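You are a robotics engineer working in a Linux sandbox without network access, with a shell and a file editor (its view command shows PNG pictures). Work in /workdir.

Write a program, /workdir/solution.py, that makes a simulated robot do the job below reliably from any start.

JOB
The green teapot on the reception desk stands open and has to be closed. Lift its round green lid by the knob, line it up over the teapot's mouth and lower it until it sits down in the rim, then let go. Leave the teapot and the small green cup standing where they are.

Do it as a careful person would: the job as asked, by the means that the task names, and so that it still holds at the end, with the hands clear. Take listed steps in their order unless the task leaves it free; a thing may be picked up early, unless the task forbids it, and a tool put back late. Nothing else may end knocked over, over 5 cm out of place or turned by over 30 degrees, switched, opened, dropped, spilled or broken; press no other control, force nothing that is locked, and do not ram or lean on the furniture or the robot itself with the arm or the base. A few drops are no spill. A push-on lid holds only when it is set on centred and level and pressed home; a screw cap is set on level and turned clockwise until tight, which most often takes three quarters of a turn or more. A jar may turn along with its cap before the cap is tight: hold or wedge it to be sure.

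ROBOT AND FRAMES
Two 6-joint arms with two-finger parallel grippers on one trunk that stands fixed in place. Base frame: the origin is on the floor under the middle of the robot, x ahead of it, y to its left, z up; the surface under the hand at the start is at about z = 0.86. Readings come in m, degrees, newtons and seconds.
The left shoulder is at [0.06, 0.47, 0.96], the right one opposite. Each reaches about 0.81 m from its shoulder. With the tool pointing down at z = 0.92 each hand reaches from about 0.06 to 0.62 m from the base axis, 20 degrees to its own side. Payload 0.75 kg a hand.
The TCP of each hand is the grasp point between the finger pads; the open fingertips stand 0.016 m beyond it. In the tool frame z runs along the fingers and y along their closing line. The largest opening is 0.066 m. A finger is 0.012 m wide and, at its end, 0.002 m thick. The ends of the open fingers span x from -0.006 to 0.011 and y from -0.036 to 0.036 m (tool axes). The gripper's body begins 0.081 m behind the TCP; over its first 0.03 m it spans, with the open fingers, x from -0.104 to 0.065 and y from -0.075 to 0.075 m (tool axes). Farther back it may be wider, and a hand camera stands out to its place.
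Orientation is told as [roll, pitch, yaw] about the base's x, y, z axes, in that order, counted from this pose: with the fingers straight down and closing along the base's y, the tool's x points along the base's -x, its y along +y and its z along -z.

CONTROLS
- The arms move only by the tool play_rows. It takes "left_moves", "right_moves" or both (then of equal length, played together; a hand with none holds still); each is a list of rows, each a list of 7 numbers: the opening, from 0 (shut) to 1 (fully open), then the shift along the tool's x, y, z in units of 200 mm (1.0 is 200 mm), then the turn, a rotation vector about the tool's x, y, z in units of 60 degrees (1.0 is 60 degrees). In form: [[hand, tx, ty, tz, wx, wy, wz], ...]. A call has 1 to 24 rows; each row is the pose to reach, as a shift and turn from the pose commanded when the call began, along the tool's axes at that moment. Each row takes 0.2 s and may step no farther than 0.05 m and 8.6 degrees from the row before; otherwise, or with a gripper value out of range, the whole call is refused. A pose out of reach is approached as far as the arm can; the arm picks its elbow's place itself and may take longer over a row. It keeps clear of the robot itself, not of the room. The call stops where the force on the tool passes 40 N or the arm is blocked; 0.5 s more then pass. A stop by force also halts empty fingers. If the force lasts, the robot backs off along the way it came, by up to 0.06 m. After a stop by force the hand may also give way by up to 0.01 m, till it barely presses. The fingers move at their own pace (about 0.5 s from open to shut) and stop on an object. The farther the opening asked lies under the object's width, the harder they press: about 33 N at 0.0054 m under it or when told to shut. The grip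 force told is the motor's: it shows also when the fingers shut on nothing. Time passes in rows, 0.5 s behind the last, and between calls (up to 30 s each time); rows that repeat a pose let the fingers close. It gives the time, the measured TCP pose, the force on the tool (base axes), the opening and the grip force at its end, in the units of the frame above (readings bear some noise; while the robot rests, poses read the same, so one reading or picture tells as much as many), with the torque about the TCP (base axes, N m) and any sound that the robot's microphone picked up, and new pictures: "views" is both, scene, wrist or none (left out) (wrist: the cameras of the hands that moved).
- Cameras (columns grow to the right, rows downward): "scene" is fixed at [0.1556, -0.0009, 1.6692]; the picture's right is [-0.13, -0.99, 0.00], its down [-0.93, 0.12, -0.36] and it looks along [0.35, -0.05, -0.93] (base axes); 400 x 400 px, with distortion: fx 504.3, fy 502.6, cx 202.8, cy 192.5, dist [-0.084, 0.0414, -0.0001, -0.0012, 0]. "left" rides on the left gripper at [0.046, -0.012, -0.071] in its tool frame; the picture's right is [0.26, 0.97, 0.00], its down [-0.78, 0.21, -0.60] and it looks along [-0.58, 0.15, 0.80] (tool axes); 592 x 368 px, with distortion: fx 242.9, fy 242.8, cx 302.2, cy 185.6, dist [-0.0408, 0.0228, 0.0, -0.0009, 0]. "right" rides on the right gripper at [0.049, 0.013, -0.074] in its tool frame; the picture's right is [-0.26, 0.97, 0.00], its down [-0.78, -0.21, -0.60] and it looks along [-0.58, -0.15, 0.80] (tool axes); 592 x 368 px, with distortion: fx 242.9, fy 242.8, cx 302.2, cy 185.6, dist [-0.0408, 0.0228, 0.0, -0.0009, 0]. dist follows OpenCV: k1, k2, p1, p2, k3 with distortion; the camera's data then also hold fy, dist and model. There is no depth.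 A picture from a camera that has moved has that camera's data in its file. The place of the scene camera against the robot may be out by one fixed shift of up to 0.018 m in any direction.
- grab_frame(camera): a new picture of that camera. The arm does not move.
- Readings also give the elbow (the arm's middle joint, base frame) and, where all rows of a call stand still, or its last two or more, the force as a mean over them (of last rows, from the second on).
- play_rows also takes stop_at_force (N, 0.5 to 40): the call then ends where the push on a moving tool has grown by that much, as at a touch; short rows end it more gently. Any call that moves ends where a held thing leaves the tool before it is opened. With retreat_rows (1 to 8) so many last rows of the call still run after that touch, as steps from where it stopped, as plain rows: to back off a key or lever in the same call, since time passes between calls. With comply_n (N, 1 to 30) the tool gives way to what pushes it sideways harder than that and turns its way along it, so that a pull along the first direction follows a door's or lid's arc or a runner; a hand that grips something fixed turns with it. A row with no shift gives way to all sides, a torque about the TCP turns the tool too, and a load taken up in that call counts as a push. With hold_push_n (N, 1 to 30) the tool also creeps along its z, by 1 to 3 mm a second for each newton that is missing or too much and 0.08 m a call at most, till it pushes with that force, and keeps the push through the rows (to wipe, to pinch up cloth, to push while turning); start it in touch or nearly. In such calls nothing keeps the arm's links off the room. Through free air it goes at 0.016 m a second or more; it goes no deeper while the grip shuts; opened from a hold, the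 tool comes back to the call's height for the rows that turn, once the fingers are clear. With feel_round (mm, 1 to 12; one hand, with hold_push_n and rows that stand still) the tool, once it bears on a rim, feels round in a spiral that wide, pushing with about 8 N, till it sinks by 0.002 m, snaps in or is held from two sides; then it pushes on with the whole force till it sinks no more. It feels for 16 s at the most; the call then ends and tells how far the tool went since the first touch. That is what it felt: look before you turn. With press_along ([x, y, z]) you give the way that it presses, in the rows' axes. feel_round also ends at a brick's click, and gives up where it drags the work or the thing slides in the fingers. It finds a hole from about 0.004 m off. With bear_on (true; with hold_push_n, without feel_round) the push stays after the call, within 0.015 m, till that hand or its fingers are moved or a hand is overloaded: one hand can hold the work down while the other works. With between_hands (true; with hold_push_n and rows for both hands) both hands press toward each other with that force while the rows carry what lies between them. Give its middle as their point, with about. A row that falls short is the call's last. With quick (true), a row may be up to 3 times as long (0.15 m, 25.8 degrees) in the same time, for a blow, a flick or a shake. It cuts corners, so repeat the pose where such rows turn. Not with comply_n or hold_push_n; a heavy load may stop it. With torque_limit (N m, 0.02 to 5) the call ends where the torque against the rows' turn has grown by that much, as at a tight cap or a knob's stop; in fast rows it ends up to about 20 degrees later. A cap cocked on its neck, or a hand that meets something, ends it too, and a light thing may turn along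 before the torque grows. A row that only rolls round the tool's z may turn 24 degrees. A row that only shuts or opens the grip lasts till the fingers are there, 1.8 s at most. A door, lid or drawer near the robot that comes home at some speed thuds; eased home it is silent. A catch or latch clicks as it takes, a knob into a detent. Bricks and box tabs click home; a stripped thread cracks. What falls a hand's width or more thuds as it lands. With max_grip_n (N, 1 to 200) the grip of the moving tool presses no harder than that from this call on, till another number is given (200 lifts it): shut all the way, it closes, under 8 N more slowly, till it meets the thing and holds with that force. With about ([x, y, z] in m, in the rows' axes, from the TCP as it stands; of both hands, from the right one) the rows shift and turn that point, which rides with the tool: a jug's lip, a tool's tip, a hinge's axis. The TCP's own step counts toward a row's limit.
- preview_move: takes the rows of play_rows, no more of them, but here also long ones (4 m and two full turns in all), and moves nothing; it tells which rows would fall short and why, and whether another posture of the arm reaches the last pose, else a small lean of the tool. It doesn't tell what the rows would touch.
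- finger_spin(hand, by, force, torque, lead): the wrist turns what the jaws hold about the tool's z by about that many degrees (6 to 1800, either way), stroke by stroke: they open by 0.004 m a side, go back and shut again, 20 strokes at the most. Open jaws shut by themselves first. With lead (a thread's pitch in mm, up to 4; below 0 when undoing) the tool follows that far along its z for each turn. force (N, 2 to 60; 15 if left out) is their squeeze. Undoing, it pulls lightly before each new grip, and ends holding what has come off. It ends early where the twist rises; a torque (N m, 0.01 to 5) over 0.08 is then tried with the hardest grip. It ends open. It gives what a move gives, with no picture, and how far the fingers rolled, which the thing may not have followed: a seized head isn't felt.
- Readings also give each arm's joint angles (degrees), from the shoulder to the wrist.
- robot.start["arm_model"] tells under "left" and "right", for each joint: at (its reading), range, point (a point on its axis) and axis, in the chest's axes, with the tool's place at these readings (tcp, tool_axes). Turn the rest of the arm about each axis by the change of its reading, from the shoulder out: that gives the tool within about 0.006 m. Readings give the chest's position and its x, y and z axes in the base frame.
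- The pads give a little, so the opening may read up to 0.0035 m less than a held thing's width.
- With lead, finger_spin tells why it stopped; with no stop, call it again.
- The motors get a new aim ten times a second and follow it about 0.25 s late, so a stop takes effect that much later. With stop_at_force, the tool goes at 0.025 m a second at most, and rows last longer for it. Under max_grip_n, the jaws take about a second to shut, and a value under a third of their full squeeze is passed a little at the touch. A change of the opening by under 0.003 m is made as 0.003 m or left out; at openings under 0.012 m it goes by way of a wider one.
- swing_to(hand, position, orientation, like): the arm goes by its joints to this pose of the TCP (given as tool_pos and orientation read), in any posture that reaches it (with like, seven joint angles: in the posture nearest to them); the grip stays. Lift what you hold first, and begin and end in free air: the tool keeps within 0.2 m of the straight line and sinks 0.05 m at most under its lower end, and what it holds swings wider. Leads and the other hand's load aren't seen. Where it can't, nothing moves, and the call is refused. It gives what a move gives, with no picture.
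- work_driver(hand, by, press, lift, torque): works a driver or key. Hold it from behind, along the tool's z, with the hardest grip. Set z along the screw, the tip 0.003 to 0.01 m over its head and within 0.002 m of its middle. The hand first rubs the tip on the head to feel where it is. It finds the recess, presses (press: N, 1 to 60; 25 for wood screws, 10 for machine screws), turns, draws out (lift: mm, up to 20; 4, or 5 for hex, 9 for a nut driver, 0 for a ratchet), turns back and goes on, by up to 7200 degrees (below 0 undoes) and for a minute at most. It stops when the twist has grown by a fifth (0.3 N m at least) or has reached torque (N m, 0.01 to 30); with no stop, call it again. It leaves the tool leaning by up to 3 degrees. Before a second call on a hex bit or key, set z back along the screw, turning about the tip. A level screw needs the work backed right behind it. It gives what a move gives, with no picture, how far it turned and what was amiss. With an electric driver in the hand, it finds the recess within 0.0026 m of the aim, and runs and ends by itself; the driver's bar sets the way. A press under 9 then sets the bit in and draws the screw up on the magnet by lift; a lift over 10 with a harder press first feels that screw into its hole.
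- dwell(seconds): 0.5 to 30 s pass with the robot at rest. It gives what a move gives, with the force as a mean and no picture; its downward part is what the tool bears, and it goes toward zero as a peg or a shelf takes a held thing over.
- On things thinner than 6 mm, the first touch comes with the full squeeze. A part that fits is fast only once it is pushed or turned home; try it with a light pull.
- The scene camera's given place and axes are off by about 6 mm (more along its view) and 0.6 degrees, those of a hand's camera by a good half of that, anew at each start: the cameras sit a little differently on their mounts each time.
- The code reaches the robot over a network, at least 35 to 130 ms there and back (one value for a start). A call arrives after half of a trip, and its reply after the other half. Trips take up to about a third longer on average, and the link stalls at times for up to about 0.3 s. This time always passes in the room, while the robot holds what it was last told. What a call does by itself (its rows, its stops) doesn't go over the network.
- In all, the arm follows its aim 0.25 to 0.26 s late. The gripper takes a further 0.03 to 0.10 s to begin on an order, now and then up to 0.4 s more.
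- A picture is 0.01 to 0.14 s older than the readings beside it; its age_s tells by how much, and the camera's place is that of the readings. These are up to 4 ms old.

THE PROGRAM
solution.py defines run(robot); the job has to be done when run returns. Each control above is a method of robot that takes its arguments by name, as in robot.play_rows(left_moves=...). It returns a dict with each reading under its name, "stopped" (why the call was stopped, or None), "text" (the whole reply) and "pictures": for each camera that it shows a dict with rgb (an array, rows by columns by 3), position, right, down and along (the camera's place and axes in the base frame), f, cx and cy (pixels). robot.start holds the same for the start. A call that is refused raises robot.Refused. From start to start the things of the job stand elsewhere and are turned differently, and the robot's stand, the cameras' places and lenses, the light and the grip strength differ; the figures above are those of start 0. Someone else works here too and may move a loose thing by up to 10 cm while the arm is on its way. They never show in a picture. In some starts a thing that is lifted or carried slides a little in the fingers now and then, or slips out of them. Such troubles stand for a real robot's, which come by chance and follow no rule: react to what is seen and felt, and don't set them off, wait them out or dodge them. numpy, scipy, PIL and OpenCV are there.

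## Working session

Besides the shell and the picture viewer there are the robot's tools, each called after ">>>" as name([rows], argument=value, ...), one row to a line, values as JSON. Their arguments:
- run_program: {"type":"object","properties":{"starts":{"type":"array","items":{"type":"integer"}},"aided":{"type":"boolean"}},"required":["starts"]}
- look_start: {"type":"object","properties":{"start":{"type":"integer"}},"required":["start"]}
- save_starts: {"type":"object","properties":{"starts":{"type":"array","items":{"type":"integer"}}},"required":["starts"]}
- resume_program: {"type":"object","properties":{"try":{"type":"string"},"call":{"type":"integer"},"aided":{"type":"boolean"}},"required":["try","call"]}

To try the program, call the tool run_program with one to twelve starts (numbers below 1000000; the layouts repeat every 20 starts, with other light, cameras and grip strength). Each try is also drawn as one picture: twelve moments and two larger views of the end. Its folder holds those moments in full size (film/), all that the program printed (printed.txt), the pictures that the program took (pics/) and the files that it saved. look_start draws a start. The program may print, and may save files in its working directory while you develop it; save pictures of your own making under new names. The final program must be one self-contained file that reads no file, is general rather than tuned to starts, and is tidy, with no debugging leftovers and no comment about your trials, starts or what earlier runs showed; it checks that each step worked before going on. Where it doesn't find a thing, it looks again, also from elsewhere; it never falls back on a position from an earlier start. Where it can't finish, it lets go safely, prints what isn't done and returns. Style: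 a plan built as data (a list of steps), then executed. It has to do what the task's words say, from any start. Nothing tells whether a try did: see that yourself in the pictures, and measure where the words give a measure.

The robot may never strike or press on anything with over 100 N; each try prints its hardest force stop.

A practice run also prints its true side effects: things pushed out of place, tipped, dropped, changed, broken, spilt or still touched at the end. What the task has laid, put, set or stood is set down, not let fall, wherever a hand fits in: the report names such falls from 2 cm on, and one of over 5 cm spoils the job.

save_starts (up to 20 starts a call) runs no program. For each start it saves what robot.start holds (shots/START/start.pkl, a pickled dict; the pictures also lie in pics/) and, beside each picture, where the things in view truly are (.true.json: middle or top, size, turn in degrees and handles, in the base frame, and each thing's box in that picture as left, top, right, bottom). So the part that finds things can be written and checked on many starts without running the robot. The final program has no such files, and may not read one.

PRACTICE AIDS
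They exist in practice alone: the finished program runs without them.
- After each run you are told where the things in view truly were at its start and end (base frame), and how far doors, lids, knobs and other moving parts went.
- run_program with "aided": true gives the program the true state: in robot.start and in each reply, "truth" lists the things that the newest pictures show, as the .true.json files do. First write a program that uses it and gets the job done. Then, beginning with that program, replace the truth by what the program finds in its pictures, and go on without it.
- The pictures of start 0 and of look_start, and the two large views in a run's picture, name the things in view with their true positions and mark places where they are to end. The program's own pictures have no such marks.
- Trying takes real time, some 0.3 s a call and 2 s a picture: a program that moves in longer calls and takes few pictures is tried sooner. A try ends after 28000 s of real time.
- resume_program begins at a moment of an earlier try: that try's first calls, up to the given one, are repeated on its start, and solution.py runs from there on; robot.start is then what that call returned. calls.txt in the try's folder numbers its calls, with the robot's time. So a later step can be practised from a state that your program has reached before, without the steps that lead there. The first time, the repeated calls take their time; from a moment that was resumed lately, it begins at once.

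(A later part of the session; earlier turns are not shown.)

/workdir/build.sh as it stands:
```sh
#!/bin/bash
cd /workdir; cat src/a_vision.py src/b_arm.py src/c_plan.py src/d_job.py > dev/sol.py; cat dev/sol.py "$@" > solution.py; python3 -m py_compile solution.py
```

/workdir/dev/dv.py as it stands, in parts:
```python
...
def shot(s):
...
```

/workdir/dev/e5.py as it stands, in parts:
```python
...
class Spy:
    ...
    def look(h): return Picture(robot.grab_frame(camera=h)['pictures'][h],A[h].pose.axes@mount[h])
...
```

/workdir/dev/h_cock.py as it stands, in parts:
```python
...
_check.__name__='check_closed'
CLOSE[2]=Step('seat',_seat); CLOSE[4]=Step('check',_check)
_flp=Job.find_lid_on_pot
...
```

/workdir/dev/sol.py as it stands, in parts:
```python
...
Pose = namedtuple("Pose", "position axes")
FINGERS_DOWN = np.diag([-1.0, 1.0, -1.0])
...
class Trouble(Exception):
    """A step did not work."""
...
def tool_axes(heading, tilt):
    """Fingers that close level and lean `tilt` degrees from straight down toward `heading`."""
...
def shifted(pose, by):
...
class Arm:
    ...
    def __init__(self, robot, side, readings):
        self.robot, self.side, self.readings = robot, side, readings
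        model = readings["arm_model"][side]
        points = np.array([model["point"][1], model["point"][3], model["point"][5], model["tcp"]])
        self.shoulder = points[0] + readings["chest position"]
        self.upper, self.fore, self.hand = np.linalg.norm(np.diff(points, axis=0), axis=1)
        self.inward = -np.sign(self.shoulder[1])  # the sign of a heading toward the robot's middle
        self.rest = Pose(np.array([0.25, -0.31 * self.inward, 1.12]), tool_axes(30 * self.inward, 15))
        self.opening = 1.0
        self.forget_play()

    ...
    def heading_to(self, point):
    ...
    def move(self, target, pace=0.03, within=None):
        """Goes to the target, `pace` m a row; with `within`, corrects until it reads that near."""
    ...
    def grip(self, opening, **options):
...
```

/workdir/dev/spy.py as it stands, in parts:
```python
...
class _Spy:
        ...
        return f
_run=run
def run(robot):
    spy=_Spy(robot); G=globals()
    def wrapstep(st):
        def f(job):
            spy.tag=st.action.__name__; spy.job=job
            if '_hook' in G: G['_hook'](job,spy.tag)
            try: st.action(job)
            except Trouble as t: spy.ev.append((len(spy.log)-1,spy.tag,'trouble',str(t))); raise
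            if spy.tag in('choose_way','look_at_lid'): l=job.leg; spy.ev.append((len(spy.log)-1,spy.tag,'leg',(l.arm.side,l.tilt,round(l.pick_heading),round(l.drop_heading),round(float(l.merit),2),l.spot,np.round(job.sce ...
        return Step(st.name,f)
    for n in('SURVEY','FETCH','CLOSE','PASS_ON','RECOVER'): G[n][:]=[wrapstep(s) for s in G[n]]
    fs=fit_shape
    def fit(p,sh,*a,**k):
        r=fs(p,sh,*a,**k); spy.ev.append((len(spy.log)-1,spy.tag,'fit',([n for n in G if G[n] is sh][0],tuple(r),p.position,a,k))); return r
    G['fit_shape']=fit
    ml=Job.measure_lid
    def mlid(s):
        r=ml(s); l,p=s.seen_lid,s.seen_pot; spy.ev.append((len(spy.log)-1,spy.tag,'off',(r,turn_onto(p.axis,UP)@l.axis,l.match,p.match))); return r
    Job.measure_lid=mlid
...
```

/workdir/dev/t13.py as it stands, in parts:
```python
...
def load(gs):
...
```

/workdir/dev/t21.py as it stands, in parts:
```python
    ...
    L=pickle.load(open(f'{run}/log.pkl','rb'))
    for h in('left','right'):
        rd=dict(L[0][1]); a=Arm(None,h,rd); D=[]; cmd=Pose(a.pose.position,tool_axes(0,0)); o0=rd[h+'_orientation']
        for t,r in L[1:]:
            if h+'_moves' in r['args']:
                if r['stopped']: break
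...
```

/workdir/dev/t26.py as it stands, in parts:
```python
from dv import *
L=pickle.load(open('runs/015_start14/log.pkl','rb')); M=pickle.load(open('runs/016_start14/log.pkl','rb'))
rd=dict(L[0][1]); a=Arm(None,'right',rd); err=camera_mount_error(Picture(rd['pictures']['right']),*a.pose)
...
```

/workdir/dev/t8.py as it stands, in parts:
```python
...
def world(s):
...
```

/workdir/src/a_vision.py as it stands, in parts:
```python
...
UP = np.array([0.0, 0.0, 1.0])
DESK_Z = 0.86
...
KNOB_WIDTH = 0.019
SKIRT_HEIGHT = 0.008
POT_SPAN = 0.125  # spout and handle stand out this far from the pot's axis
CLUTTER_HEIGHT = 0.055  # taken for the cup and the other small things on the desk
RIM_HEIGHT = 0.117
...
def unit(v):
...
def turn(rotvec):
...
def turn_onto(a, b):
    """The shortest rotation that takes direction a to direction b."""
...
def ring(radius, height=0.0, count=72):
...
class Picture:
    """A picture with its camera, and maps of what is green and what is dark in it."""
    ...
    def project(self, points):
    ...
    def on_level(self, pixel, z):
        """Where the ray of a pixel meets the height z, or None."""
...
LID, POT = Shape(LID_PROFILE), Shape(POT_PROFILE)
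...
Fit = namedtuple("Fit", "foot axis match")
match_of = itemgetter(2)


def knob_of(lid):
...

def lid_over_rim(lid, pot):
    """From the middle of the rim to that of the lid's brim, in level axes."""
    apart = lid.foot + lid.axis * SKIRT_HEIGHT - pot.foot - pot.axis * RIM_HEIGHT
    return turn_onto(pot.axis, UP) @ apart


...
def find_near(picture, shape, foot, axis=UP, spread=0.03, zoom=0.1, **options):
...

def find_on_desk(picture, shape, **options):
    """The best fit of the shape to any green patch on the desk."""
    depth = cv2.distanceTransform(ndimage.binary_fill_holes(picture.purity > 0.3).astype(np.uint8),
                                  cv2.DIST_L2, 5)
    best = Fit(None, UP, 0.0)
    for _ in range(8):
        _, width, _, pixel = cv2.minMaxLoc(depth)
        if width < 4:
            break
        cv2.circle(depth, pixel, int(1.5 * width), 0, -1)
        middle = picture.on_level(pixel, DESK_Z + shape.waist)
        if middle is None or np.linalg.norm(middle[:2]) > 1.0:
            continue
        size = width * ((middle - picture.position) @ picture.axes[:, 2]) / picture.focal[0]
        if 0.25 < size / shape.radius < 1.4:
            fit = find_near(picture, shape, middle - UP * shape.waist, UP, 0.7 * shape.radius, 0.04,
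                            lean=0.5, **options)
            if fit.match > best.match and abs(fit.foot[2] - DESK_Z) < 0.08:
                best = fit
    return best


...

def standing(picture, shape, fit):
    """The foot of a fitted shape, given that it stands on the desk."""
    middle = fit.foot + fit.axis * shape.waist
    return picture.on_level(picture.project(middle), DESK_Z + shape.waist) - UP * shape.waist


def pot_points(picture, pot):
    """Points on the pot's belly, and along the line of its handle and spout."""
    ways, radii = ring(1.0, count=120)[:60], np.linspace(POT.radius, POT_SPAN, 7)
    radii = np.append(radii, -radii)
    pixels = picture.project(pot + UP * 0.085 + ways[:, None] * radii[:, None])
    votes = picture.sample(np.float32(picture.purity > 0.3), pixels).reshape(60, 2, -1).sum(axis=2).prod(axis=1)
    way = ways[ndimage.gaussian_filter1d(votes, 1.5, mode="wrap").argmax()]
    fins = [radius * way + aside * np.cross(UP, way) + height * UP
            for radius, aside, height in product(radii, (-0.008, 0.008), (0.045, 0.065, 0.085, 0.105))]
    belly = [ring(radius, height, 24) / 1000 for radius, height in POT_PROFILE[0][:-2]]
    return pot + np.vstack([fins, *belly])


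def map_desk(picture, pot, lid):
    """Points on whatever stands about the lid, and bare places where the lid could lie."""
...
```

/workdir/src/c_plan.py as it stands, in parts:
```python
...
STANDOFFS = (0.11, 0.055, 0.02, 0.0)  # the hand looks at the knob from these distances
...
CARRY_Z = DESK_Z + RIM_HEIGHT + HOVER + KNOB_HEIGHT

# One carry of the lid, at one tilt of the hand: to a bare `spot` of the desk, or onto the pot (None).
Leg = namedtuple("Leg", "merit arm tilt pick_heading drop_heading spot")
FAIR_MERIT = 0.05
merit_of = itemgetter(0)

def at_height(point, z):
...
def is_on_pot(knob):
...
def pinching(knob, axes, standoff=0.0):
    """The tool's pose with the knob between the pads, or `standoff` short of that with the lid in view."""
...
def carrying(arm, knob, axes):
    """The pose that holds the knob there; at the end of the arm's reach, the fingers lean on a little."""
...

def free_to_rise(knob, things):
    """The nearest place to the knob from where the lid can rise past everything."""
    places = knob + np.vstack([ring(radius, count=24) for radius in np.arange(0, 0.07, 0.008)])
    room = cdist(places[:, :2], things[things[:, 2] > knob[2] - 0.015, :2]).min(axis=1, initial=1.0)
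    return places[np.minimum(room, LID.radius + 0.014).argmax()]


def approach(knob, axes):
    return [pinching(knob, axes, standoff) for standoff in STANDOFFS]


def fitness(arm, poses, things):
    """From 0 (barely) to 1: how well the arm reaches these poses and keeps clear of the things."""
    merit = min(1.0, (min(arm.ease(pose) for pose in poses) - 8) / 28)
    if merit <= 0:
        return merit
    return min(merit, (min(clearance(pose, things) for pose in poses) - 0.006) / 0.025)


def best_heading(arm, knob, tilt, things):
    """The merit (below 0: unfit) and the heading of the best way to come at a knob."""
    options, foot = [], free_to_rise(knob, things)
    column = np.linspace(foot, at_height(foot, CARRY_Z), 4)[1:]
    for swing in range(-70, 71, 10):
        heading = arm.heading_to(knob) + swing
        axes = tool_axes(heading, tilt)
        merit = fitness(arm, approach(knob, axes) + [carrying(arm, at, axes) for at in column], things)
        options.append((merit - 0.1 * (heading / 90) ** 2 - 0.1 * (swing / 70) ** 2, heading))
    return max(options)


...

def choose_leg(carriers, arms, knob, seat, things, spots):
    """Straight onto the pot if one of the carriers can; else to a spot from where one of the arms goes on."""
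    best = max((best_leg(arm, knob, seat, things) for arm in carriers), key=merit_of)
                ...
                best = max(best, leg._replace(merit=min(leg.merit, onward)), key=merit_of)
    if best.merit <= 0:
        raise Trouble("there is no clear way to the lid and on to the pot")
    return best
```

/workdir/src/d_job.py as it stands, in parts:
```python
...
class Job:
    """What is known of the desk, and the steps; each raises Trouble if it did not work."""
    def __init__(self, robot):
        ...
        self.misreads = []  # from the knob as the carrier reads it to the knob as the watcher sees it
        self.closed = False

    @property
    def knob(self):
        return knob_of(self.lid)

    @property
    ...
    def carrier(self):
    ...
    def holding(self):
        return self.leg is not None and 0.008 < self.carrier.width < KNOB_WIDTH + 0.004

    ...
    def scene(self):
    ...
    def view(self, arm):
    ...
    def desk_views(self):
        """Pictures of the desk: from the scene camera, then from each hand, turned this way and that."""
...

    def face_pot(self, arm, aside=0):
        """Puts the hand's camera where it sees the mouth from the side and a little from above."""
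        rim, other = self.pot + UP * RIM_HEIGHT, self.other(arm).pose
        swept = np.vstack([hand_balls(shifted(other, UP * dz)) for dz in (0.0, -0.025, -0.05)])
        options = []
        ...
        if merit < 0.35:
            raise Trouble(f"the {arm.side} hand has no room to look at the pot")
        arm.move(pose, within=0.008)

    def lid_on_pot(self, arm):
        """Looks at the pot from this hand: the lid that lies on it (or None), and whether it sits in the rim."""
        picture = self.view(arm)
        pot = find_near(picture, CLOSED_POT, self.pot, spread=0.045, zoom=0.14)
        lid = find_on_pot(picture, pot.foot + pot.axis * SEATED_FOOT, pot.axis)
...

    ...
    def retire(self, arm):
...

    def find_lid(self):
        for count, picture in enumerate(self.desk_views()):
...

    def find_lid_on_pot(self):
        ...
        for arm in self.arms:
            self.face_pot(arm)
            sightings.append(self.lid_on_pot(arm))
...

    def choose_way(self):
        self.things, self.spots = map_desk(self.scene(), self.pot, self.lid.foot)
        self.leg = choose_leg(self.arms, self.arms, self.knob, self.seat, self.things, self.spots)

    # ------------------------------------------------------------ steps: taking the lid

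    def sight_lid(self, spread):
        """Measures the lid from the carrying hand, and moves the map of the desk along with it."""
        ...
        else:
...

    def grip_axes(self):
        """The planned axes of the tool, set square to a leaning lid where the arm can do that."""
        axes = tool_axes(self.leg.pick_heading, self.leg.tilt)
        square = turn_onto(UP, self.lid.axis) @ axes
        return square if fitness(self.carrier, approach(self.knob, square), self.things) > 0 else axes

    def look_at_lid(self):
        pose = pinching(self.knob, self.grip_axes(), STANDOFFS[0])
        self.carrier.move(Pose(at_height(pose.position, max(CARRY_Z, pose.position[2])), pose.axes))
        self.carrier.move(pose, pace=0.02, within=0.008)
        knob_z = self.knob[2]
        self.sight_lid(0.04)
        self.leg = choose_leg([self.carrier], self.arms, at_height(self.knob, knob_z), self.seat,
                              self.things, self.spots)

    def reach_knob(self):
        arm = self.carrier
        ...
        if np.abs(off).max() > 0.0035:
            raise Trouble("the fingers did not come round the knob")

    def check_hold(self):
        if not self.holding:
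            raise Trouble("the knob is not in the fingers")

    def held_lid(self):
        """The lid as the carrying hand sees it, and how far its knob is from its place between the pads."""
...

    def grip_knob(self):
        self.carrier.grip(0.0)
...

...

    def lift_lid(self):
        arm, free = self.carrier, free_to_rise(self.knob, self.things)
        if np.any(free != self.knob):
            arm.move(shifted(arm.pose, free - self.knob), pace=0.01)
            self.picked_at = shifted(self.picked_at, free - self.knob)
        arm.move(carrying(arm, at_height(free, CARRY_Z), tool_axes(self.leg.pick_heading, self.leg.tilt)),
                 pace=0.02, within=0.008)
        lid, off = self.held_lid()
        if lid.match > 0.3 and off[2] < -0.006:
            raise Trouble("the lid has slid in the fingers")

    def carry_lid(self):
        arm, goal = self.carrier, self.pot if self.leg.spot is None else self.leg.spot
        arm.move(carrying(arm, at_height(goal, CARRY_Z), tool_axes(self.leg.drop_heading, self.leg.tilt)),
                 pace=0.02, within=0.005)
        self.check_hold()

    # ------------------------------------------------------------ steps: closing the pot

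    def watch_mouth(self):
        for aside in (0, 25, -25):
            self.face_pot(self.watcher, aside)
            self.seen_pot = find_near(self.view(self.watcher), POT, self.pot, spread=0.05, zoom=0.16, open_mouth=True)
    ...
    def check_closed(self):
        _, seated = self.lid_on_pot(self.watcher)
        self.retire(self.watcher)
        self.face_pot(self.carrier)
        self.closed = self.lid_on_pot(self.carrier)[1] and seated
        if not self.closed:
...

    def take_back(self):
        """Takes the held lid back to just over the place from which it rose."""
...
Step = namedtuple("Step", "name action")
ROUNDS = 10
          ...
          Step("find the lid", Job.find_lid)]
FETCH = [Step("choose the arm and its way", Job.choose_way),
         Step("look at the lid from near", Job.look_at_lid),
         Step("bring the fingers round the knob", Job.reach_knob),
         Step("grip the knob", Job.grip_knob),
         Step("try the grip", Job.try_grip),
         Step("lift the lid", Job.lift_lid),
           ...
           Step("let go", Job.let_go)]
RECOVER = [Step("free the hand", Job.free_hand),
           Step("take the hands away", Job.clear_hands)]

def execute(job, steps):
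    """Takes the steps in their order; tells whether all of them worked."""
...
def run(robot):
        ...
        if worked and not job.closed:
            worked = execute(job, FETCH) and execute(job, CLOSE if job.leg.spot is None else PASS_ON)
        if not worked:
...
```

```bash
cd /workdir && cp -r src src_before_flip && python3 - <<'E'
def rep(s,a,b):
    assert s.count(a)==1,(s.count(a),a); return s.replace(a,b)
def cut(s,a,b,new):
    i=s.index(a); j=s.index(b,i) if b else len(s); return s[:i]+new+s[j:]
p='src/a_vision.py'; s=open(p).read()
s=rep(s,"SKIRT_HEIGHT = 0.008\n","SKIRT_HEIGHT = 0.008\nOVERTURNED_TILT = np.radians(137)  # of a lid that rests on its knob and its brim\n")
s=rep(s,'''match_of = itemgetter(2)
''','''match_of = itemgetter(2)
OVERTURNED_AXES = ring(np.sin(OVERTURNED_TILT), np.cos(OVERTURNED_TILT), 12)
''')
s=rep(s,'''def lid_over_rim(''','''def is_overturned(lid):
    return lid.axis[2] < 0


def top_edge(lid):
    """The highest part of an overturned lid's edge, and the way from its hollow to its outside there."""
    outward = unit(UP - lid.axis * lid.axis[2])
    return lid.foot + 0.034 * outward + 0.007 * lid.axis, 0.47 * outward + 0.88 * lid.axis


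def lid_over_rim(''')
s=rep(s,'''def find_on_desk(picture, shape, **options):''','''def find_overturned(picture, middle, spread, zoom):
    """The lid on its back, whichever way it has rolled."""
    fits = [find_near(picture, LID, middle - axis * LID.waist, axis, spread, zoom, lean=5.0)
            for axis in OVERTURNED_AXES]
    return max((fit._replace(match=fit.match - abs(np.arccos(fit.axis[2]) - OVERTURNED_TILT)) for fit in fits),
               key=match_of)


def find_on_desk(picture, shape, overturned=False, **options):''')
s=cut(s,"        if 0.25 < size / shape.radius < 1.4:","    return best\n",'''        if not 0.25 < size / shape.radius < 1.4:
            continue
        if overturned:
            fit = find_overturned(picture, middle, 0.5 * shape.radius, 0.04)
        else:
            fit = find_near(picture, shape, middle - UP * shape.waist, UP, 0.7 * shape.radius, 0.04,
                            lean=0.5, **options)
        if fit.match > best.match and abs(fit.foot[2] - DESK_Z) < 0.08:
            best = fit
''')
s=cut(s,"def standing(","def pot_points",'''def standing(picture, shape, fit):
    """The place on the desk under the middle of a fitted shape."""
    middle = fit.foot + fit.axis * shape.waist
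    height = max(shape.waist, shape.radius * np.linalg.norm(fit.axis[:2]))
    return picture.on_level(picture.project(middle), DESK_Z + height) - UP * height


''')
open(p,'w').write(s)

p='src/c_plan.py'; s=open(p).read()
s=cut(s,"# One carry of the lid","FAIR_MERIT",'''# One carry of the lid, with the tool's axes at both ends: to a bare `spot` of the desk, or onto the pot (None).
Leg = namedtuple("Leg", "merit arm pick_axes drop_axes spot")
''')
s=cut(s,"def free_to_rise(","def approach(",'''def sidestep(point, things):
    """The least level shift after which the lid, held at this point, can rise past everything."""
    shifts = np.vstack([ring(radius, count=24) for radius in np.arange(0, 0.07, 0.008)])
    room = cdist((point + shifts)[:, :2], things[things[:, 2] > point[2] - 0.015, :2]).min(axis=1, initial=1.0)
    return shifts[np.minimum(room, LID.radius + 0.014).argmax()]


def way_up(point, things):
    foot = point + sidestep(point, things)
    return np.linspace(foot, at_height(foot, CARRY_Z), 4)[1:]


''')
s=cut(s,"def best_heading(","def choose_leg(",'''def best_axes(arm, point, tilt, things, roll=0):
    """The merit (below 0: unfit) and the tool's axes of the best heading to come at a point."""
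    options, column = [], way_up(point, things)
    for swing in range(-70, 71, 10):
        heading = arm.heading_to(point) + swing
        axes = tool_axes(heading, tilt) @ turn(np.radians([0, 0, roll]))
        merit = fitness(arm, approach(point, axes) + [carrying(arm, at, axes) for at in column], things)
        options.append((merit - 0.1 * (heading / 90) ** 2 - 0.1 * (swing / 70) ** 2, axes))
    return max(options, key=merit_of)


def best_leg(arm, knob, goal, things, spot=None):
    """The best way for this arm to take the knob to the goal; its merit is below 0 if there is none."""
    legs = []
    for tilt in range(51 if is_on_pot(knob) else 21, 62, 5):
        merit, drop_axes = best_axes(arm, goal, tilt, things)
        pick_merit, pick_axes = best_axes(arm, knob, tilt, things) if merit > 0 else (merit, None)
        legs.append(Leg(min(merit, pick_merit) * (1 - tilt / 150), arm, pick_axes, drop_axes, spot))
    return max(legs, key=merit_of)


''')
s+='''

def best_edge_grip(arm, lid, side, things):
    """The merit and the tool's axes of the best pinch on the lid's top edge, its outside toward `side` of y."""
    edge, outside = top_edge(lid)
    options, column = [], way_up(edge, things)
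    for swing, tilt in product(range(-80, 81, 20), range(-15, 56, 10)):
        fingers = tool_axes(arm.heading_to(edge) + swing, tilt)[:, 2]
        across = unit(np.cross(side * outside, fingers))
        axes = np.column_stack([across, np.cross(fingers, across), fingers])
        merit = fitness(arm, approach(edge, axes) + [pinching(at, axes) for at in column], things)
        options.append((min(merit, 1 - 2 * abs(outside @ fingers)) - abs(tilt) / 1000, axes))
    return max(options, key=merit_of)


def choose_turning_leg(carriers, lid, things, spots):
    """The way to take an overturned lid by its edge and to hold it over a bare spot with its knob upward."""
    start, tall = way_up(top_edge(lid)[0], things)[0], things[things[:, 2] > DESK_Z + 0.08]
    spots = [spot for spot in spots if cdist(np.linspace(start, spot, 12)[:, :2], tall[:, :2]).min() > 0.05]
    best = Leg(0.0, None, None, None, None)
    for arm, side in product(carriers, (-1, 1)):
        pick_merit, pick_axes = best_edge_grip(arm, lid, side, things)
        for spot in sorted(spots, key=lambda spot: np.linalg.norm(spot - start) + spot[0])[:8]:
            if pick_merit > best.merit:
                merit, drop_axes = best_axes(arm, spot + UP * 0.06, 65, things, roll=90 * side)
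                best = max(best, Leg(min(merit, pick_merit), arm, pick_axes, drop_axes, spot), key=merit_of)
    if best.arm is None:
        raise Trouble("there is no clear way to turn the lid over")
    return best
'''
open(p,'w').write(s)

p='src/d_job.py'; s=open(p).read()
s=rep(s,'''    def knob(self):
        return knob_of(self.lid)
''','''    def grip_point(self):
        return top_edge(self.lid)[0] if is_overturned(self.lid) else knob_of(self.lid)
''')
s=s.replace("self.knob","self.grip_point")
s=rep(s,"0.008 < self.carrier.width","0.005 < self.carrier.width")
s=rep(s,'''    def face_pot(self, arm, aside=0):
        """Puts the hand's camera where it sees the mouth from the side and a little from above."""
        rim, other = self.pot + UP * RIM_HEIGHT, self.other(arm).pose
''','''    def face(self, arm, place, aside=0):
        """Puts the hand's camera where it sees a place from the side, from a little over the pot's rim."""
        rim, other = place + UP * RIM_HEIGHT, self.other(arm).pose
''')
s=rep(s,"has no room to look at the pot","has no room to look from the side")
s=rep(s,"self.face_pot(arm)","self.face(arm, self.pot)")
s=rep(s,"self.face_pot(self.watcher, aside)","self.face(self.watcher, self.pot, aside)")
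s=rep(s,"self.face_pot(self.carrier)","self.face(self.carrier, self.pot)")
s=cut(s,"    def find_lid(self):","    # ------------------------------------------------------------ steps: taking",'''    def side_views(self, place):
        """Pictures of a place from each hand that has room to look."""
        self.things, _ = map_desk(self.scene(), self.pot, place)
        pictures = []
        for arm in self.arms:
            with suppress(Trouble):
                self.face(arm, place)
                pictures.append(self.view(arm))
            self.retire(arm)
        if not pictures:
            raise Trouble("neither hand has room to look from the side")
        return pictures

    def find_lid(self):
        for count, picture in enumerate(self.desk_views()):
            fit = find_on_desk(picture, LID)
            if fit.match < 0.7:
                fit = max(fit, find_on_desk(picture, LID, overturned=True), key=match_of)
            if fit.match > 0.5:
                self.lid = Fit(standing(picture, LID, fit), UP, fit.match)
                if is_overturned(fit):
                    self.see_how_lid_lies()
                return
            if count == 1 and self.find_lid_on_pot():
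                return
        raise Trouble("the lid is not to be seen")

    def see_how_lid_lies(self):
        """From above it doesn't show which way an overturned lid leans; from the side it does."""
        place, fits = self.lid.foot, []
        middle = place + UP * LID.radius * np.sin(OVERTURNED_TILT)
        for picture in self.side_views(place):
            fits += [find_near(picture, LID, place, UP, 0.045, 0.15), find_overturned(picture, middle, 0.045, 0.15)]
        lid = max(fits, key=match_of)
        if is_overturned(lid):
            self.lid = lid._replace(foot=middle - lid.axis * LID.waist)

    def find_lid_on_pot(self):
        sightings = [self.lid_on_pot(picture) for picture in self.side_views(self.pot)]
        self.closed = all(seated for _, seated in sightings)
        lids = [lid for lid, _ in sightings if lid]
        if lids:
            self.lid = max(lids, key=match_of)
        return bool(lids)

    def plan_leg(self, carriers, lid):
        if is_overturned(lid):
            self.leg = choose_turning_leg(carriers, lid, self.things, self.spots)
        else:
            self.leg = choose_leg(carriers, self.arms, knob_of(lid), self.seat, self.things, self.spots)

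    def choose_way(self):
        self.things, self.spots = map_desk(self.scene(), self.pot, self.lid.foot)
        self.plan_leg(self.arms, self.lid)

''')
s=rep(s,'''    def lid_on_pot(self, arm):
        """Looks at the pot from this hand: the lid that lies on it (or None), and whether it sits in the rim."""
        picture = self.view(arm)
''','''    def lid_on_pot(self, picture):
        """From a side view of the pot: the lid that lies on it (or None), and whether it sits in the rim."""
''')
s=rep(s,"self.lid_on_pot(self.watcher)","self.lid_on_pot(self.view(self.watcher))")
s=rep(s,"self.lid_on_pot(self.carrier)","self.lid_on_pot(self.view(self.carrier))")
s=cut(s,"    def grip_axes(self):","    def reach_knob(self):",'''    def grip_axes(self):
        """The planned axes of the tool, set square to a leaning knob where the arm can do that."""
        square = turn_onto(UP, self.lid.axis) @ self.leg.pick_axes
        if is_overturned(self.lid) or fitness(self.carrier, approach(self.grip_point, square), self.things) <= 0:
            return self.leg.pick_axes
        return square

    def look_at_lid(self):
        pose = pinching(self.grip_point, self.grip_axes(), STANDOFFS[0])
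        self.carrier.move(Pose(at_height(pose.position, max(CARRY_Z, pose.position[2])), pose.axes))
        self.carrier.move(pose, pace=0.02, within=0.008)
        height = self.lid.foot[2]
        self.sight_lid(0.04)
        self.plan_leg([self.carrier], self.lid._replace(foot=at_height(self.lid.foot, height)))

''')
s=s.replace("def reach_knob","def reach_lid").replace("Job.reach_knob","Job.reach_lid").replace("def grip_knob","def grip_lid").replace("Job.grip_knob","Job.grip_lid")
s=rep(s,"the fingers did not come round the knob","the fingers did not come to their place")
s=rep(s,"the knob is not in the fingers","the lid is not in the fingers")
s=cut(s,"    def lift_lid(self):","    # ------------------------------------------------------------ steps: closing",'''    def lift_lid(self):
        arm, aside = self.carrier, sidestep(self.grip_point, self.things)
        if aside.any():
            self.picked_at = shifted(self.picked_at, aside)
            arm.move(shifted(self.picked_at, UP * 0.015), pace=0.01)
        arm.move(carrying(arm, at_height(self.grip_point + aside, CARRY_Z), self.leg.pick_axes),
                 pace=0.02, within=0.008)
        self.check_hold()

    def check_knob(self):
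        lid, off = self.held_lid()
        if lid.match > 0.3 and off[2] < -0.006:
            raise Trouble("the lid has slid in the fingers")

    def carry_lid(self):
        arm, goal = self.carrier, self.pot if self.leg.spot is None else self.leg.spot
        arm.move(carrying(arm, at_height(goal, CARRY_Z), self.leg.drop_axes), pace=0.02, within=0.005)
        self.check_hold()

''')
s=rep(s,'''    def take_back(self):''','''    def let_tip(self):
        """Opens the fingers, so that the lid leans on the lower one, and draws that from under it."""
        arm = self.carrier
        arm.grip(1.0)
        arm.move(shifted(arm.pose, -0.06 * arm.pose.axes[:, 2] * [1, 1, 0.2]), pace=0.008)

    def take_back(self):''')
s=cut(s,"FETCH = [","RECOVER = [",'''TAKE = [Step("choose the arm and its way", Job.choose_way),
        Step("look at the lid from near", Job.look_at_lid),
        Step("bring the fingers to the lid", Job.reach_lid),
        Step("grip the lid", Job.grip_lid)]
CARRY = [Step("try the grip on the knob", Job.try_grip),
         Step("lift the lid by its knob", Job.lift_lid),
         Step("keep hold of the knob", Job.check_knob),
         Step("carry the lid", Job.carry_lid)]
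CLOSE = [*CARRY,
         Step("watch the mouth with the other hand", Job.watch_mouth),
         Step("line the lid up over the mouth", Job.line_up),
         Step("lower the lid into the rim", Job.seat_lid),
         Step("let go", Job.let_go),
         Step("check that the lid sits in the rim", Job.check_closed),
         Step("take the hands away", Job.clear_hands)]
PASS_ON = [*CARRY,
           Step("bring the lid down to a bare spot", Job.come_down),
           Step("set the lid down for a new grip", Job.set_down),
           Step("let go", Job.let_go)]
TURN_OVER = [Step("lift the overturned lid by its edge", Job.lift_lid),
             Step("turn its knob upward over a bare spot", Job.carry_lid),
             Step("bring the lid down", Job.come_down),
             Step("set its edge on the desk", Job.set_down),
             Step("let it tip onto its foot", Job.let_tip)]
''')
s=rep(s,'''def execute(job, steps):''','''def onward_steps(job):
    if is_overturned(job.lid):
        return TURN_OVER
    return CLOSE if job.leg.spot is None else PASS_ON


def execute(job, steps):''')
s=rep(s,"worked = execute(job, FETCH) and execute(job, CLOSE if job.leg.spot is None else PASS_ON)","worked = execute(job, TAKE) and execute(job, onward_steps(job))")
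open(p,'w').write(s)

p='dev/spy.py'; s=open(p).read()
s=rep(s,"('SURVEY','FETCH','CLOSE','PASS_ON','RECOVER')","('SURVEY','TAKE','CLOSE','PASS_ON','TURN_OVER','RECOVER')")
s=rep(s,"l.tilt,round(l.pick_heading),round(l.drop_heading),","_ht(l.pick_axes),_ht(l.drop_axes),")
s=rep(s,"_run=run\n","_run=run\ndef _ht(a): return 'h%.0f t%.0f r%.0f'%tuple(Rotation.from_matrix(a@FINGERS_DOWN@np.diag([-1,-1,1])).as_euler('ZYZ',True)%360-[180,0,0])\n")
open(p,'w').write(s)
p='dev/h_cock.py'; s=open(p).read()
s=rep(s,"CLOSE[2]=Step('seat',_seat); CLOSE[4]=","CLOSE[6]=Step('seat',_seat); CLOSE[8]=")
open(p,'w').write(s)
E
bash build.sh; cat > dev/t27.py <<'E'
from t8 import *
L=pickle.load(open('runs/015_start14/log.pkl','rb'))
for i in(40,41,53,57):
    pic=Picture(list(L[i][1]['pictures'].values())[0]); t=time.time(); a=find_on_desk(pic,LID); b=find_on_desk(pic,LID,True); print(i,'%.2f %.2f'%(a.match,b.match),b.foot,b.axis,standing(pic,LID,b),'%.1f'%(time.time()-t))
print([('%.2f/%.2f'%(find_on_desk(p,LID).match,find_on_desk(p,LID,True).match)) for s in range(0,40,2) for p in[Picture(shot(s)['pictures']['scene'])]])
rng=np.random.default_rng(0); out=[]
for s in(0,1,2,6,7,8,10,11):
    d,l,p,th,sp=world(s); row=[]
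    while len(row)<10:
        c=p+[rng.uniform(-.18,.05),rng.uniform(-.22,.1),0]
        if cdist([c[:2]],th[:,:2]).min()<.04: continue
        ax=OVERTURNED_AXES[rng.integers(12)]; lid=Fit(c+UP*.029-ax*.009,ax,1); t=time.time()
        try: g=choose_turning_leg(arms,lid,th,sp); row.append('%s%.2f'%(g.arm.side[0],g.merit))
        except Trouble: row.append('--(%.1f)'%max(best_edge_grip(a,lid,k,th)[0] for a in arms for k in(-1,1)))
    print(s,len(sp),*row,'%.1fs'%(time.time()-t))
E
python3 dev/t27.py
```

```text
40 0.00 0.96 [ 0.39552662 -0.13679794  0.90903091] [ 0.53020947  0.42403032 -0.73421809] [ 0.39842484 -0.12990956  0.86      ] 0.5
41 0.00 0.96 [ 0.39557309 -0.13674559  0.90894809] [ 0.53311632  0.422391   -0.73305718] [ 0.39851678 -0.12990092  0.86      ] 0.5
53 0.63 0.74 [ 0.38813387 -0.14855595  0.88981024] [ 0.65739445  0.15619517 -0.73718085] [ 0.39005849 -0.15075476  0.86      ] 1.0
57 0.19 0.90 [ 0.4043521  -0.13861217  0.8961556 ] [ 0.46649812  0.48351451 -0.74067079] [ 0.40859778 -0.13341414  0.86      ] 0.6
['0.91/0.91', '1.00/0.74', '1.00/0.86', '1.00/0.86', '0.86/0.57', '1.00/0.80', '1.00/0.75', '1.00/0.67', '1.00/0.83', '1.00/0.66', '1.00/0.93', '1.00/0.88', '1.00/0.89', '1.00/0.73', '1.00/0.75', '1.00/0.76', '1.00/0.98', '1.00/0.74', '1.00/0.83', '1.00/0.84']
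0 9 r0.77 r0.85 r0.51 --(-0.0) r0.78 r0.84 r0.82 r0.45 r0.82 r0.85 0.2s
1 35 r0.85 --(-0.1) --(-0.0) r0.77 r0.44 r0.87 r0.70 l0.64 r0.76 r0.86 0.3s
2 22 l0.48 r0.21 r0.71 l0.02 l0.60 l0.33 --(0.1) l0.23 r0.28 r0.62 0.1s
6 35 l0.82 --(-0.3) l0.67 l0.17 l0.65 --(-0.5) l0.66 r0.71 r0.65 r0.47 0.3s
7 66 --(-0.1) r0.81 r0.68 r0.82 --(0.7) r0.30 l0.84 r0.75 r0.56 l0.86 0.2s
8 14 r0.77 r0.86 --(-0.1) --(-0.1) r0.06 --(-0.0) r0.36 r0.69 r0.32 r0.84 0.3s
10 37 l0.21 r0.92 r0.57 r0.50 r0.79 r0.27 --(-0.1) r0.44 l0.77 r0.81 0.2s
11 4 r0.24 --(-0.0) r0.18 r0.24 r0.24 r0.24 --(-0.0) r0.04 r0.24 r0.24 0.2s
```

```bash
cd /workdir && python3 - <<'E'
import pickle
M=pickle.load(open('runs/016_start14/log.pkl','rb')); print('arm_model' in M[0], list(M[0].get('pictures',{})))
def rep(s,a,b):
    assert s.count(a)==1,(s.count(a),a); return s.replace(a,b)
p='src/c_plan.py'; s=open(p).read()
s=rep(s,"FAIR_MERIT = 0.05\n","FAIR_MERIT, LEAST_MERIT = 0.05, -0.15\n")
s=rep(s,"    if merit <= 0:\n        return merit","    if merit <= LEAST_MERIT:\n        return merit")
s=rep(s,"best = Leg(0.0, None","best = Leg(LEAST_MERIT, None")
s=rep(s,"if merit > 0 else (merit, None)","if merit > LEAST_MERIT else (merit, None)")
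s=rep(s,"        legs.append(Leg(min(merit, pick_merit) * (1 - tilt / 150), arm, pick_axes, drop_axes, spot))","        merit = min(merit, pick_merit)\n        legs.append(Leg(merit - max(merit, 0) * tilt / 150, arm, pick_axes, drop_axes, spot))")
s=rep(s,"    if best.merit <= 0:\n","    if best.merit <= LEAST_MERIT:\n")
s=rep(s,"The merit (below 0: unfit) and","The merit and")
s=rep(s,"to the goal; its merit is below 0 if there is none.","to the goal; upright fingers are preferred.")
s=rep(s,'"""From 0 (barely) to 1: how well','"""The merit, from 0 (just) to 1: how well')
open(p,'w').write(s)
p='src/d_job.py'; s=open(p).read()
s=rep(s,"        self.closed = False\n","        self.doubted = False  # the hand did not see the lid as the survey had it\n        self.closed = False\n")
s=rep(s,"                if is_overturned(fit):\n","                if is_overturned(fit) or self.doubted:\n")
s=rep(s,"        height = self.lid.foot[2]\n        self.sight_lid(0.04)\n","        height, self.doubted = self.lid.foot[2], True\n        self.sight_lid(0.04)\n        self.doubted = False\n")
open(p,'w').write(s)
p='dev/spy.py'; s=open(p).read()
s=rep(s,"    spy=_Spy(robot); G=globals()\n","    for h in('left','right'):\n        if h not in robot.start.setdefault('pictures',{}): robot.start['pictures'][h]=robot.grab_frame(camera=h)['pictures'][h]\n    spy=_Spy(robot); G=globals()\n")
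open(p,'w').write(s)
E
echo "
ROUNDS=4" > dev/h_r4.py; bash build.sh dev/spy.py dev/h_r4.py
```

```text
True []
```

>>> resume_program(try="015_start14", call=39, aided=true)

```text
start 14: the program ran to its end; ended at 128 s after 57 calls; force stops 0; side effects: none; picture: runs/017_start14/film.png
truly, at the start (base frame, m): teapot lid middle [0.49, -0.2, 0.88], turned -90.0 degrees; teapot middle [0.56, 0.003, 0.919], turned -90.0 degrees; tea cup middle [0.41, -0.06, 0.888], turned -90.0 degrees; visit card middle [0.4, 0.21, 0.86], turned -87.0 degrees; loyalty stamp middle [0.54, 0.27, 0.899], turned -90.0 degrees; visit card middle [0.4, 0.37, 0.86], turned -90.0 degrees; card terminal cancel button middle [0.625, -0.224, 0.898], slid to -0.0 (shut 0.0, open 0.003); card terminal enter button middle [0.625, -0.276, 0.898], slid to -0.0 (shut 0.0, open 0.003); card terminal facial key middle [0.66, -0.224, 0.898], slid to -0.0 (shut 0.0, open 0.003); card terminal lash key middle [0.66, -0.25, 0.898], slid to -0.0 (shut 0.0, open 0.003); card terminal nails key middle [0.66, -0.276, 0.898], slid to -0.0 (shut 0.0, open 0.003); sample drawer middle [0.526, -0.15, 0.719], slid to 0.0 (shut 0.0, open 0.39)
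truly, at the end (base frame, m): teapot lid middle [0.561, -0.002, 0.989], turned -54.0 degrees; teapot middle [0.56, 0.003, 0.919], turned -90.0 degrees; visit card middle [0.4, 0.37, 0.86], turned -90.0 degrees; visit card middle [0.4, 0.21, 0.86], turned -87.0 degrees; loyalty stamp middle [0.54, 0.27, 0.899], turned -90.0 degrees; tea cup middle [0.41, -0.06, 0.888], turned -90.0 degrees; ink pad middle [0.56, 0.41, 0.868], turned -90.0 degrees; card terminal enter button middle [0.625, -0.276, 0.898], slid to -0.0 (shut 0.0, open 0.003)
truly, parts that move: card terminal cancel button slides from 0 (shut) to 3 (open) mm: -0 at the start, -0 to -0 on the way, -0 at the end; card terminal enter button slides from 0 (shut) to 3 (open) mm: -0 at the start, -0 to -0 on the way, -0 at the end; card terminal facial key slides from 0 (shut) to 3 (open) mm: -0 at the start, -0 to -0 on the way, -0 at the end; card terminal lash key slides from 0 (shut) to 3 (open) mm: -0 at the start, -0 to -0 on the way, -0 at the end; card terminal nails key slides from 0 (shut) to 3 (open) mm: -0 at the start, -0 to -0 on the way, -0 at the end; sample drawer slides from 0 (shut) to 390 (open) mm: 0 at the start, 0 to 0 on the way, 0 at the end; treatment timer start button slides from 0 (shut) to 3 (open) mm: -0 at the start, -0 to -0 on the way, -0 at the end; timer minutes dial turns from 0 (shut) to 180 (open) degrees: 0 at the start, 0 to 0 on the way, 0 at the end
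The lid sits in the teapot's rim.
```

```bash
cd /workdir && python3 dev/rep.py f runs/017_start14 | cut -c1-150 | head -30
```

```text
== runs/017_start14
1 58 clear_han mv r n5 [ 245.8 -313.4 1121.6] w65.8 F[10.  6.  6.] 
2 0 find_pot see s | true[ 2. -1.  1.] tilt 8
3 0 find_lid see s | true[ 2. -1.  1.] tilt 8
4 0 find_lid see s | true[ 2. -1.  1.] tilt 8
5 0 find_lid see s | true[ 2. -1.  1.] tilt 8
6 62 find_lid mv l n13 [ 452.7   97.8 1011.3] w66.0 F[-14.  13.  -4.] 
7 0 find_lid see l | true[ 2. -1.  1.] tilt 8
8 64 find_lid mv l n4 [ 452.9   99.2 1044.2] w66.0 F[-1.  0. -9.] 
9 67 find_lid mv l n13 [ 246.6  310.6 1122.7] w66.0 F[ 8. -6.  8.] 
10 70 find_lid mv r n13 [ 457.2  -89.5 1010.1] w65.8 F[-13. -11.  -2.] 
11 0 find_lid see r | true[ 2. -1.  1.] tilt 8
12 72 find_lid mv r n4 [ 457.   -88.8 1041.3] w65.8 F[ 2.  2. -8.] 
13 75 find_lid mv r n13 [ 247.1 -314.7 1121.1] w65.8 F[7. 8. 6.] 
14 0 choose_wa see s | true[ 2. -1.  1.] tilt 8
      >> leg ('left', 'h-13 t61 r0', 'h-14 t61 r0', 0.44, None, array([0., 0.]))
15 79 look_at_l mv l n14 [ 438.7   37.  1040.2] w66.0 F[-7. 16. -1.] 
16 81 look_at_l mv l n4 [ 438.7   34.2 1008.9] w66.0 F[ 1. -4.  5.] 
17 0 look_at_l see l K0.65 | true[ 2. -1.  1.] tilt 8
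      >> leg ('left', 'h-13 t61 r0', 'h-13 t61 r0', 0.32, None, array([18., -5.]))
18 83 reach_lid mv l n7 [510.1  14.9 996.6] w66.0 F[-12.  16.  -1.] 
19 0 reach_lid see l K0.72 | true[ 2. -1.  1.] tilt 8
20 85 reach_lid mv l n4 [ 531.9   11.7 1000.3] w66.0 F[-13.  16.   0.] 
21 0 reach_lid see l K0.65 | true[ 2. -1.  1.] tilt 8
22 87 reach_lid mv l n6 [ 553.4    4.8 1005.7] w66.0 F[-15.  18.  -0.] 
23 0 reach_lid see l K0.66 | true[ 2. -1.  1.] tilt 8
24 89 grip_lid mv l n3 [ 554.     4.  1005.8] w18.4 F[-12.  14.   1.] 
25 90 try_grip mv l n4 [ 554.1    4.7 1012.2] w18.4 F[-1.  2. -9.] 
26 92 try_grip mv l n4 [ 553.9    3.3 1021.9] w18.4 F[ 0.  1. -9.] 
27 0 try_grip see l L0.55 off[-0.2 -0.3  0.8] ax[-4.9  7.3] | true[ 2. -2. 17.] tilt 8
```

```bash
cd /workdir && cat > dev/h_flip.py <<'E'

_k=[0]; ROUNDS=10
def _hook(job,tag):
    if tag=='check_knob' and _k[0]<3 and not is_on_pot(job.grip_point):
        _k[0]+=1; arm=job.carrier; rng=np.random.default_rng(int(abs(job.pot[0])*1e6))
        for _ in range(300):
            p=job.spots[rng.integers(len(job.spots))]+UP*.068
            ax=tool_axes(arm.heading_to(p)+rng.uniform(-50,50),62)@turn(np.radians([0,0,rng.choice([-1,1])*rng.uniform(140,170)]))
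            if p[0]>job.pot[0]-.13 and fitness(arm,[pinching(p,ax),pinching(at_height(p,CARRY_Z+.03),ax)],job.things)>0.1: break
        else: print('no flip'); return
        arm.move(shifted(arm.pose,-arm.pose.axes[:,2]*.05)); arm.move(pinching(at_height(p,CARRY_Z+.03),ax)); arm.move(pinching(p,ax),within=.006); arm.grip(1.0)
        arm.move(shifted(arm.pose,-arm.pose.axes[:,2]*.05)); print('flipped',p.round(2))
E
python3 - <<'E'
p='/workdir/dev/spy.py'; s=open(p).read()
s=s.replace("""            if '_hook' in G: G['_hook'](job,spy.tag)
            try: st.action(job)""","""            try:
                if '_hook' in G: G['_hook'](job,spy.tag)
                st.action(job)""")
open(p,'w').write(s)
E
bash build.sh dev/spy.py dev/h_flip.py
```

```text
(no output)
```

>>> run_program(starts=[18,30], aided=true)

```text
start 18: the program ran to its end; ended at 663 s after 384 calls; force stops 1, the hardest at 55 N; side effects: none; picture: runs/018_start18/film.png
truly, at the start (base frame, m): teapot lid middle [0.39, -0.05, 0.88], turned -90.0 degrees; teapot middle [0.46, 0.153, 0.919], turned -90.0 degrees; tea cup middle [0.31, 0.09, 0.888], turned -90.0 degrees; card terminal enter button middle [0.525, -0.126, 0.898], slid to -0.0 (shut 0.0, open 0.003); card terminal cancel button middle [0.525, -0.074, 0.898], slid to -0.0 (shut 0.0, open 0.003); card terminal nails key middle [0.56, -0.126, 0.898], slid to -0.0 (shut 0.0, open 0.003); card terminal lash key middle [0.56, -0.1, 0.898], slid to -0.0 (shut 0.0, open 0.003); card terminal facial key middle [0.56, -0.074, 0.898], slid to -0.0 (shut 0.0, open 0.003); visit card middle [0.3, 0.36, 0.86], turned -87.0 degrees; card terminal middle [0.6, -0.1, 0.878], turned -90.0 degrees; loyalty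 stamp middle [0.44, 0.42, 0.899], turned -90.0 degrees; till one key middle [0.49, -0.445, 1.021], slid to -0.0 (shut 0.0, open 0.002); sample drawer middle [0.426, 0.0, 0.719], slid to 0.0 (shut 0.0, open 0.39); gift card middle [0.6, 0.12, 0.86], turned -85.0 degrees; till five key middle [0.513, -0.469, 1.028], slid to -0.0 (shut 0.0, open 0.002); visit card middle [0.3, 0.52, 0.86], turned -90.0 degrees
truly, at the end (base frame, m): teapot lid middle [0.461, 0.147, 0.989], turned 121.0 degrees; teapot middle [0.46, 0.153, 0.919], turned -90.0 degrees; visit card middle [0.3, 0.36, 0.86], turned -87.0 degrees; coin middle [0.446, -0.345, 0.884], turned -90.0 degrees; loyalty stamp middle [0.44, 0.42, 0.899], turned -90.0 degrees; tea cup middle [0.31, 0.09, 0.888], turned -90.0 degrees; coin middle [0.446, -0.408, 0.884], turned -90.0 degrees; coin middle [0.446, -0.47, 0.884], turned -90.0 degrees; till cash drawer middle [0.515, -0.47, 0.896], slid to 0.0 (shut 0.0, open 0.3); card terminal enter button middle [0.525, -0.126, 0.898], slid to -0.0 (shut 0.0, open 0.003); till void key middle [0.536, -0.589, 1.036], slid to -0.0 (shut 0.0, open 0.002); card terminal nails key middle [0.56, -0.126, 0.898], slid to -0.0 (shut 0.0, open 0.003); card terminal cancel button middle [0.525, -0.074, 0.898], slid to -0.0 (shut 0.0, open 0.003); card terminal lash key middle [0.56, -0.1, 0.898], slid to -0.0 (shut 0.0, open 0.003)
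truly, parts that move: card terminal enter button slides from 0 (shut) to 3 (open) mm: -0 at the start, -0 to -0 on the way, -0 at the end; card terminal cancel button slides from 0 (shut) to 3 (open) mm: -0 at the start, -0 to -0 on the way, -0 at the end; card terminal nails key slides from 0 (shut) to 3 (open) mm: -0 at the start, -0 to -0 on the way, -0 at the end; card terminal lash key slides from 0 (shut) to 3 (open) mm: -0 at the start, -0 to -0 on the way, -0 at the end; card terminal facial key slides from 0 (shut) to 3 (open) mm: -0 at the start, -0 to -0 on the way, -0 at the end; till one key slides from 0 (shut) to 2 (open) mm: -0 at the start, -0 to -0 on the way, -0 at the end; sample drawer slides from 0 (shut) to 390 (open) mm: 0 at the start, 0 to 0 on the way, 0 at the end; till five key slides from 0 (shut) to 2 (open) mm: -0 at the start, -0 to -0 on the way, -0 at the end
flipped [ 0.35 -0.05  0.93]
Could not keep hold of the knob: the lid is not in the fingers.
flipped [ 0.38 -0.14  0.93]
Could not keep hold of the knob: the lid is not in the fingers.
Could not clear the view: the right arm fell short: stopped in row 3 (right hand): the arm was blocked (forearm on something outside); the commanded pose is now the measured one.
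Could not free the hand: the right arm fell short: stopped in row 6 (right hand): the arm was blocked (hand on something outside); the commanded pose is now the measured one.
flipped [ 0.36 -0.17  0.93]
Could not keep hold of the knob: the lid is not in the fingers.
Could not set its edge on the desk: the right arm fell short: out of reach.
Could not set its edge on the desk: the right arm fell short: out of reach.
Could not let it tip onto its foot: the right arm fell short: stopped in row 1 (right hand): the force on the tool passed its limit at 55 N (the readings are from after the stop); the commanded pose is now the measured one.
The lid sits in the teapot's rim.

start 30: the program ran to its end; ended at 342 s after 214 calls; force stops 0; side effects: none; picture: runs/018_start30/film.png
truly, at the start (base frame, m): teapot lid middle [0.49, -0.2, 0.88], turned -90.0 degrees; teapot middle [0.56, 0.004, 0.919], turned -90.0 degrees; tea cup middle [0.41, -0.06, 0.888], turned -90.0 degrees; visit card middle [0.4, 0.21, 0.86], turned -87.0 degrees; card terminal enter button middle [0.625, -0.276, 0.898], slid to -0.0 (shut 0.0, open 0.003); card terminal cancel button middle [0.625, -0.224, 0.898], slid to -0.0 (shut 0.0, open 0.003); card terminal lash key middle [0.66, -0.25, 0.898], slid to -0.0 (shut 0.0, open 0.003); card terminal nails key middle [0.66, -0.276, 0.898], slid to -0.0 (shut 0.0, open 0.003); card terminal facial key middle [0.66, -0.224, 0.898], slid to -0.0 (shut 0.0, open 0.003); loyalty stamp middle [0.54, 0.27, 0.899], turned -90.0 degrees; sample drawer middle [0.526, -0.15, 0.719], slid to 0.0 (shut 0.0, open 0.39); card terminal middle [0.7, -0.25, 0.878], turned -90.0 degrees; visit card middle [0.4, 0.37, 0.86], turned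 -90.0 degrees; till one key middle [0.59, -0.595, 1.021], slid to -0.0 (shut 0.0, open 0.002)
truly, at the end (base frame, m): teapot lid middle [0.557, -0.001, 0.989], turned 89.0 degrees; teapot middle [0.56, 0.004, 0.919], turned -90.0 degrees; visit card middle [0.4, 0.21, 0.86], turned -87.0 degrees; loyalty stamp middle [0.54, 0.27, 0.899], turned -90.0 degrees; tea cup middle [0.41, -0.06, 0.888], turned -90.0 degrees; ink pad middle [0.56, 0.41, 0.868], turned -90.0 degrees; card terminal enter button middle [0.625, -0.276, 0.898], slid to -0.0 (shut 0.0, open 0.003); card terminal cancel button middle [0.625, -0.224, 0.898], slid to -0.0 (shut 0.0, open 0.003)
truly, parts that move: card terminal enter button slides from 0 (shut) to 3 (open) mm: -0 at the start, -0 to -0 on the way, -0 at the end; card terminal cancel button slides from 0 (shut) to 3 (open) mm: -0 at the start, -0 to -0 on the way, -0 at the end; card terminal lash key slides from 0 (shut) to 3 (open) mm: -0 at the start, -0 to -0 on the way, -0 at the end; card terminal nails key slides from 0 (shut) to 3 (open) mm: -0 at the start, -0 to -0 on the way, -0 at the end; card terminal facial key slides from 0 (shut) to 3 (open) mm: -0 at the start, -0 to -0 on the way, -0 at the end; sample drawer slides from 0 (shut) to 390 (open) mm: 0 at the start, 0 to 0 on the way, 0 at the end; till one key slides from 0 (shut) to 2 (open) mm: -0 at the start, -0 to -0 on the way, -0 at the end; shallow voucher drawer slides from 0 (shut) to 390 (open) mm: 0 at the start, 0 to 0 on the way, 0 at the end
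Could not bring the fingers to the lid: the lid is not where it was.
flipped [ 0.45 -0.27  0.93]
Could not keep hold of the knob: the lid is not in the fingers.
flipped [ 0.43 -0.35  0.93]
Could not keep hold of the knob: the lid is not in the fingers.
flipped [ 0.47 -0.2   0.93]
Could not keep hold of the knob: the lid is not in the fingers.
The lid sits in the teapot's rim.
```

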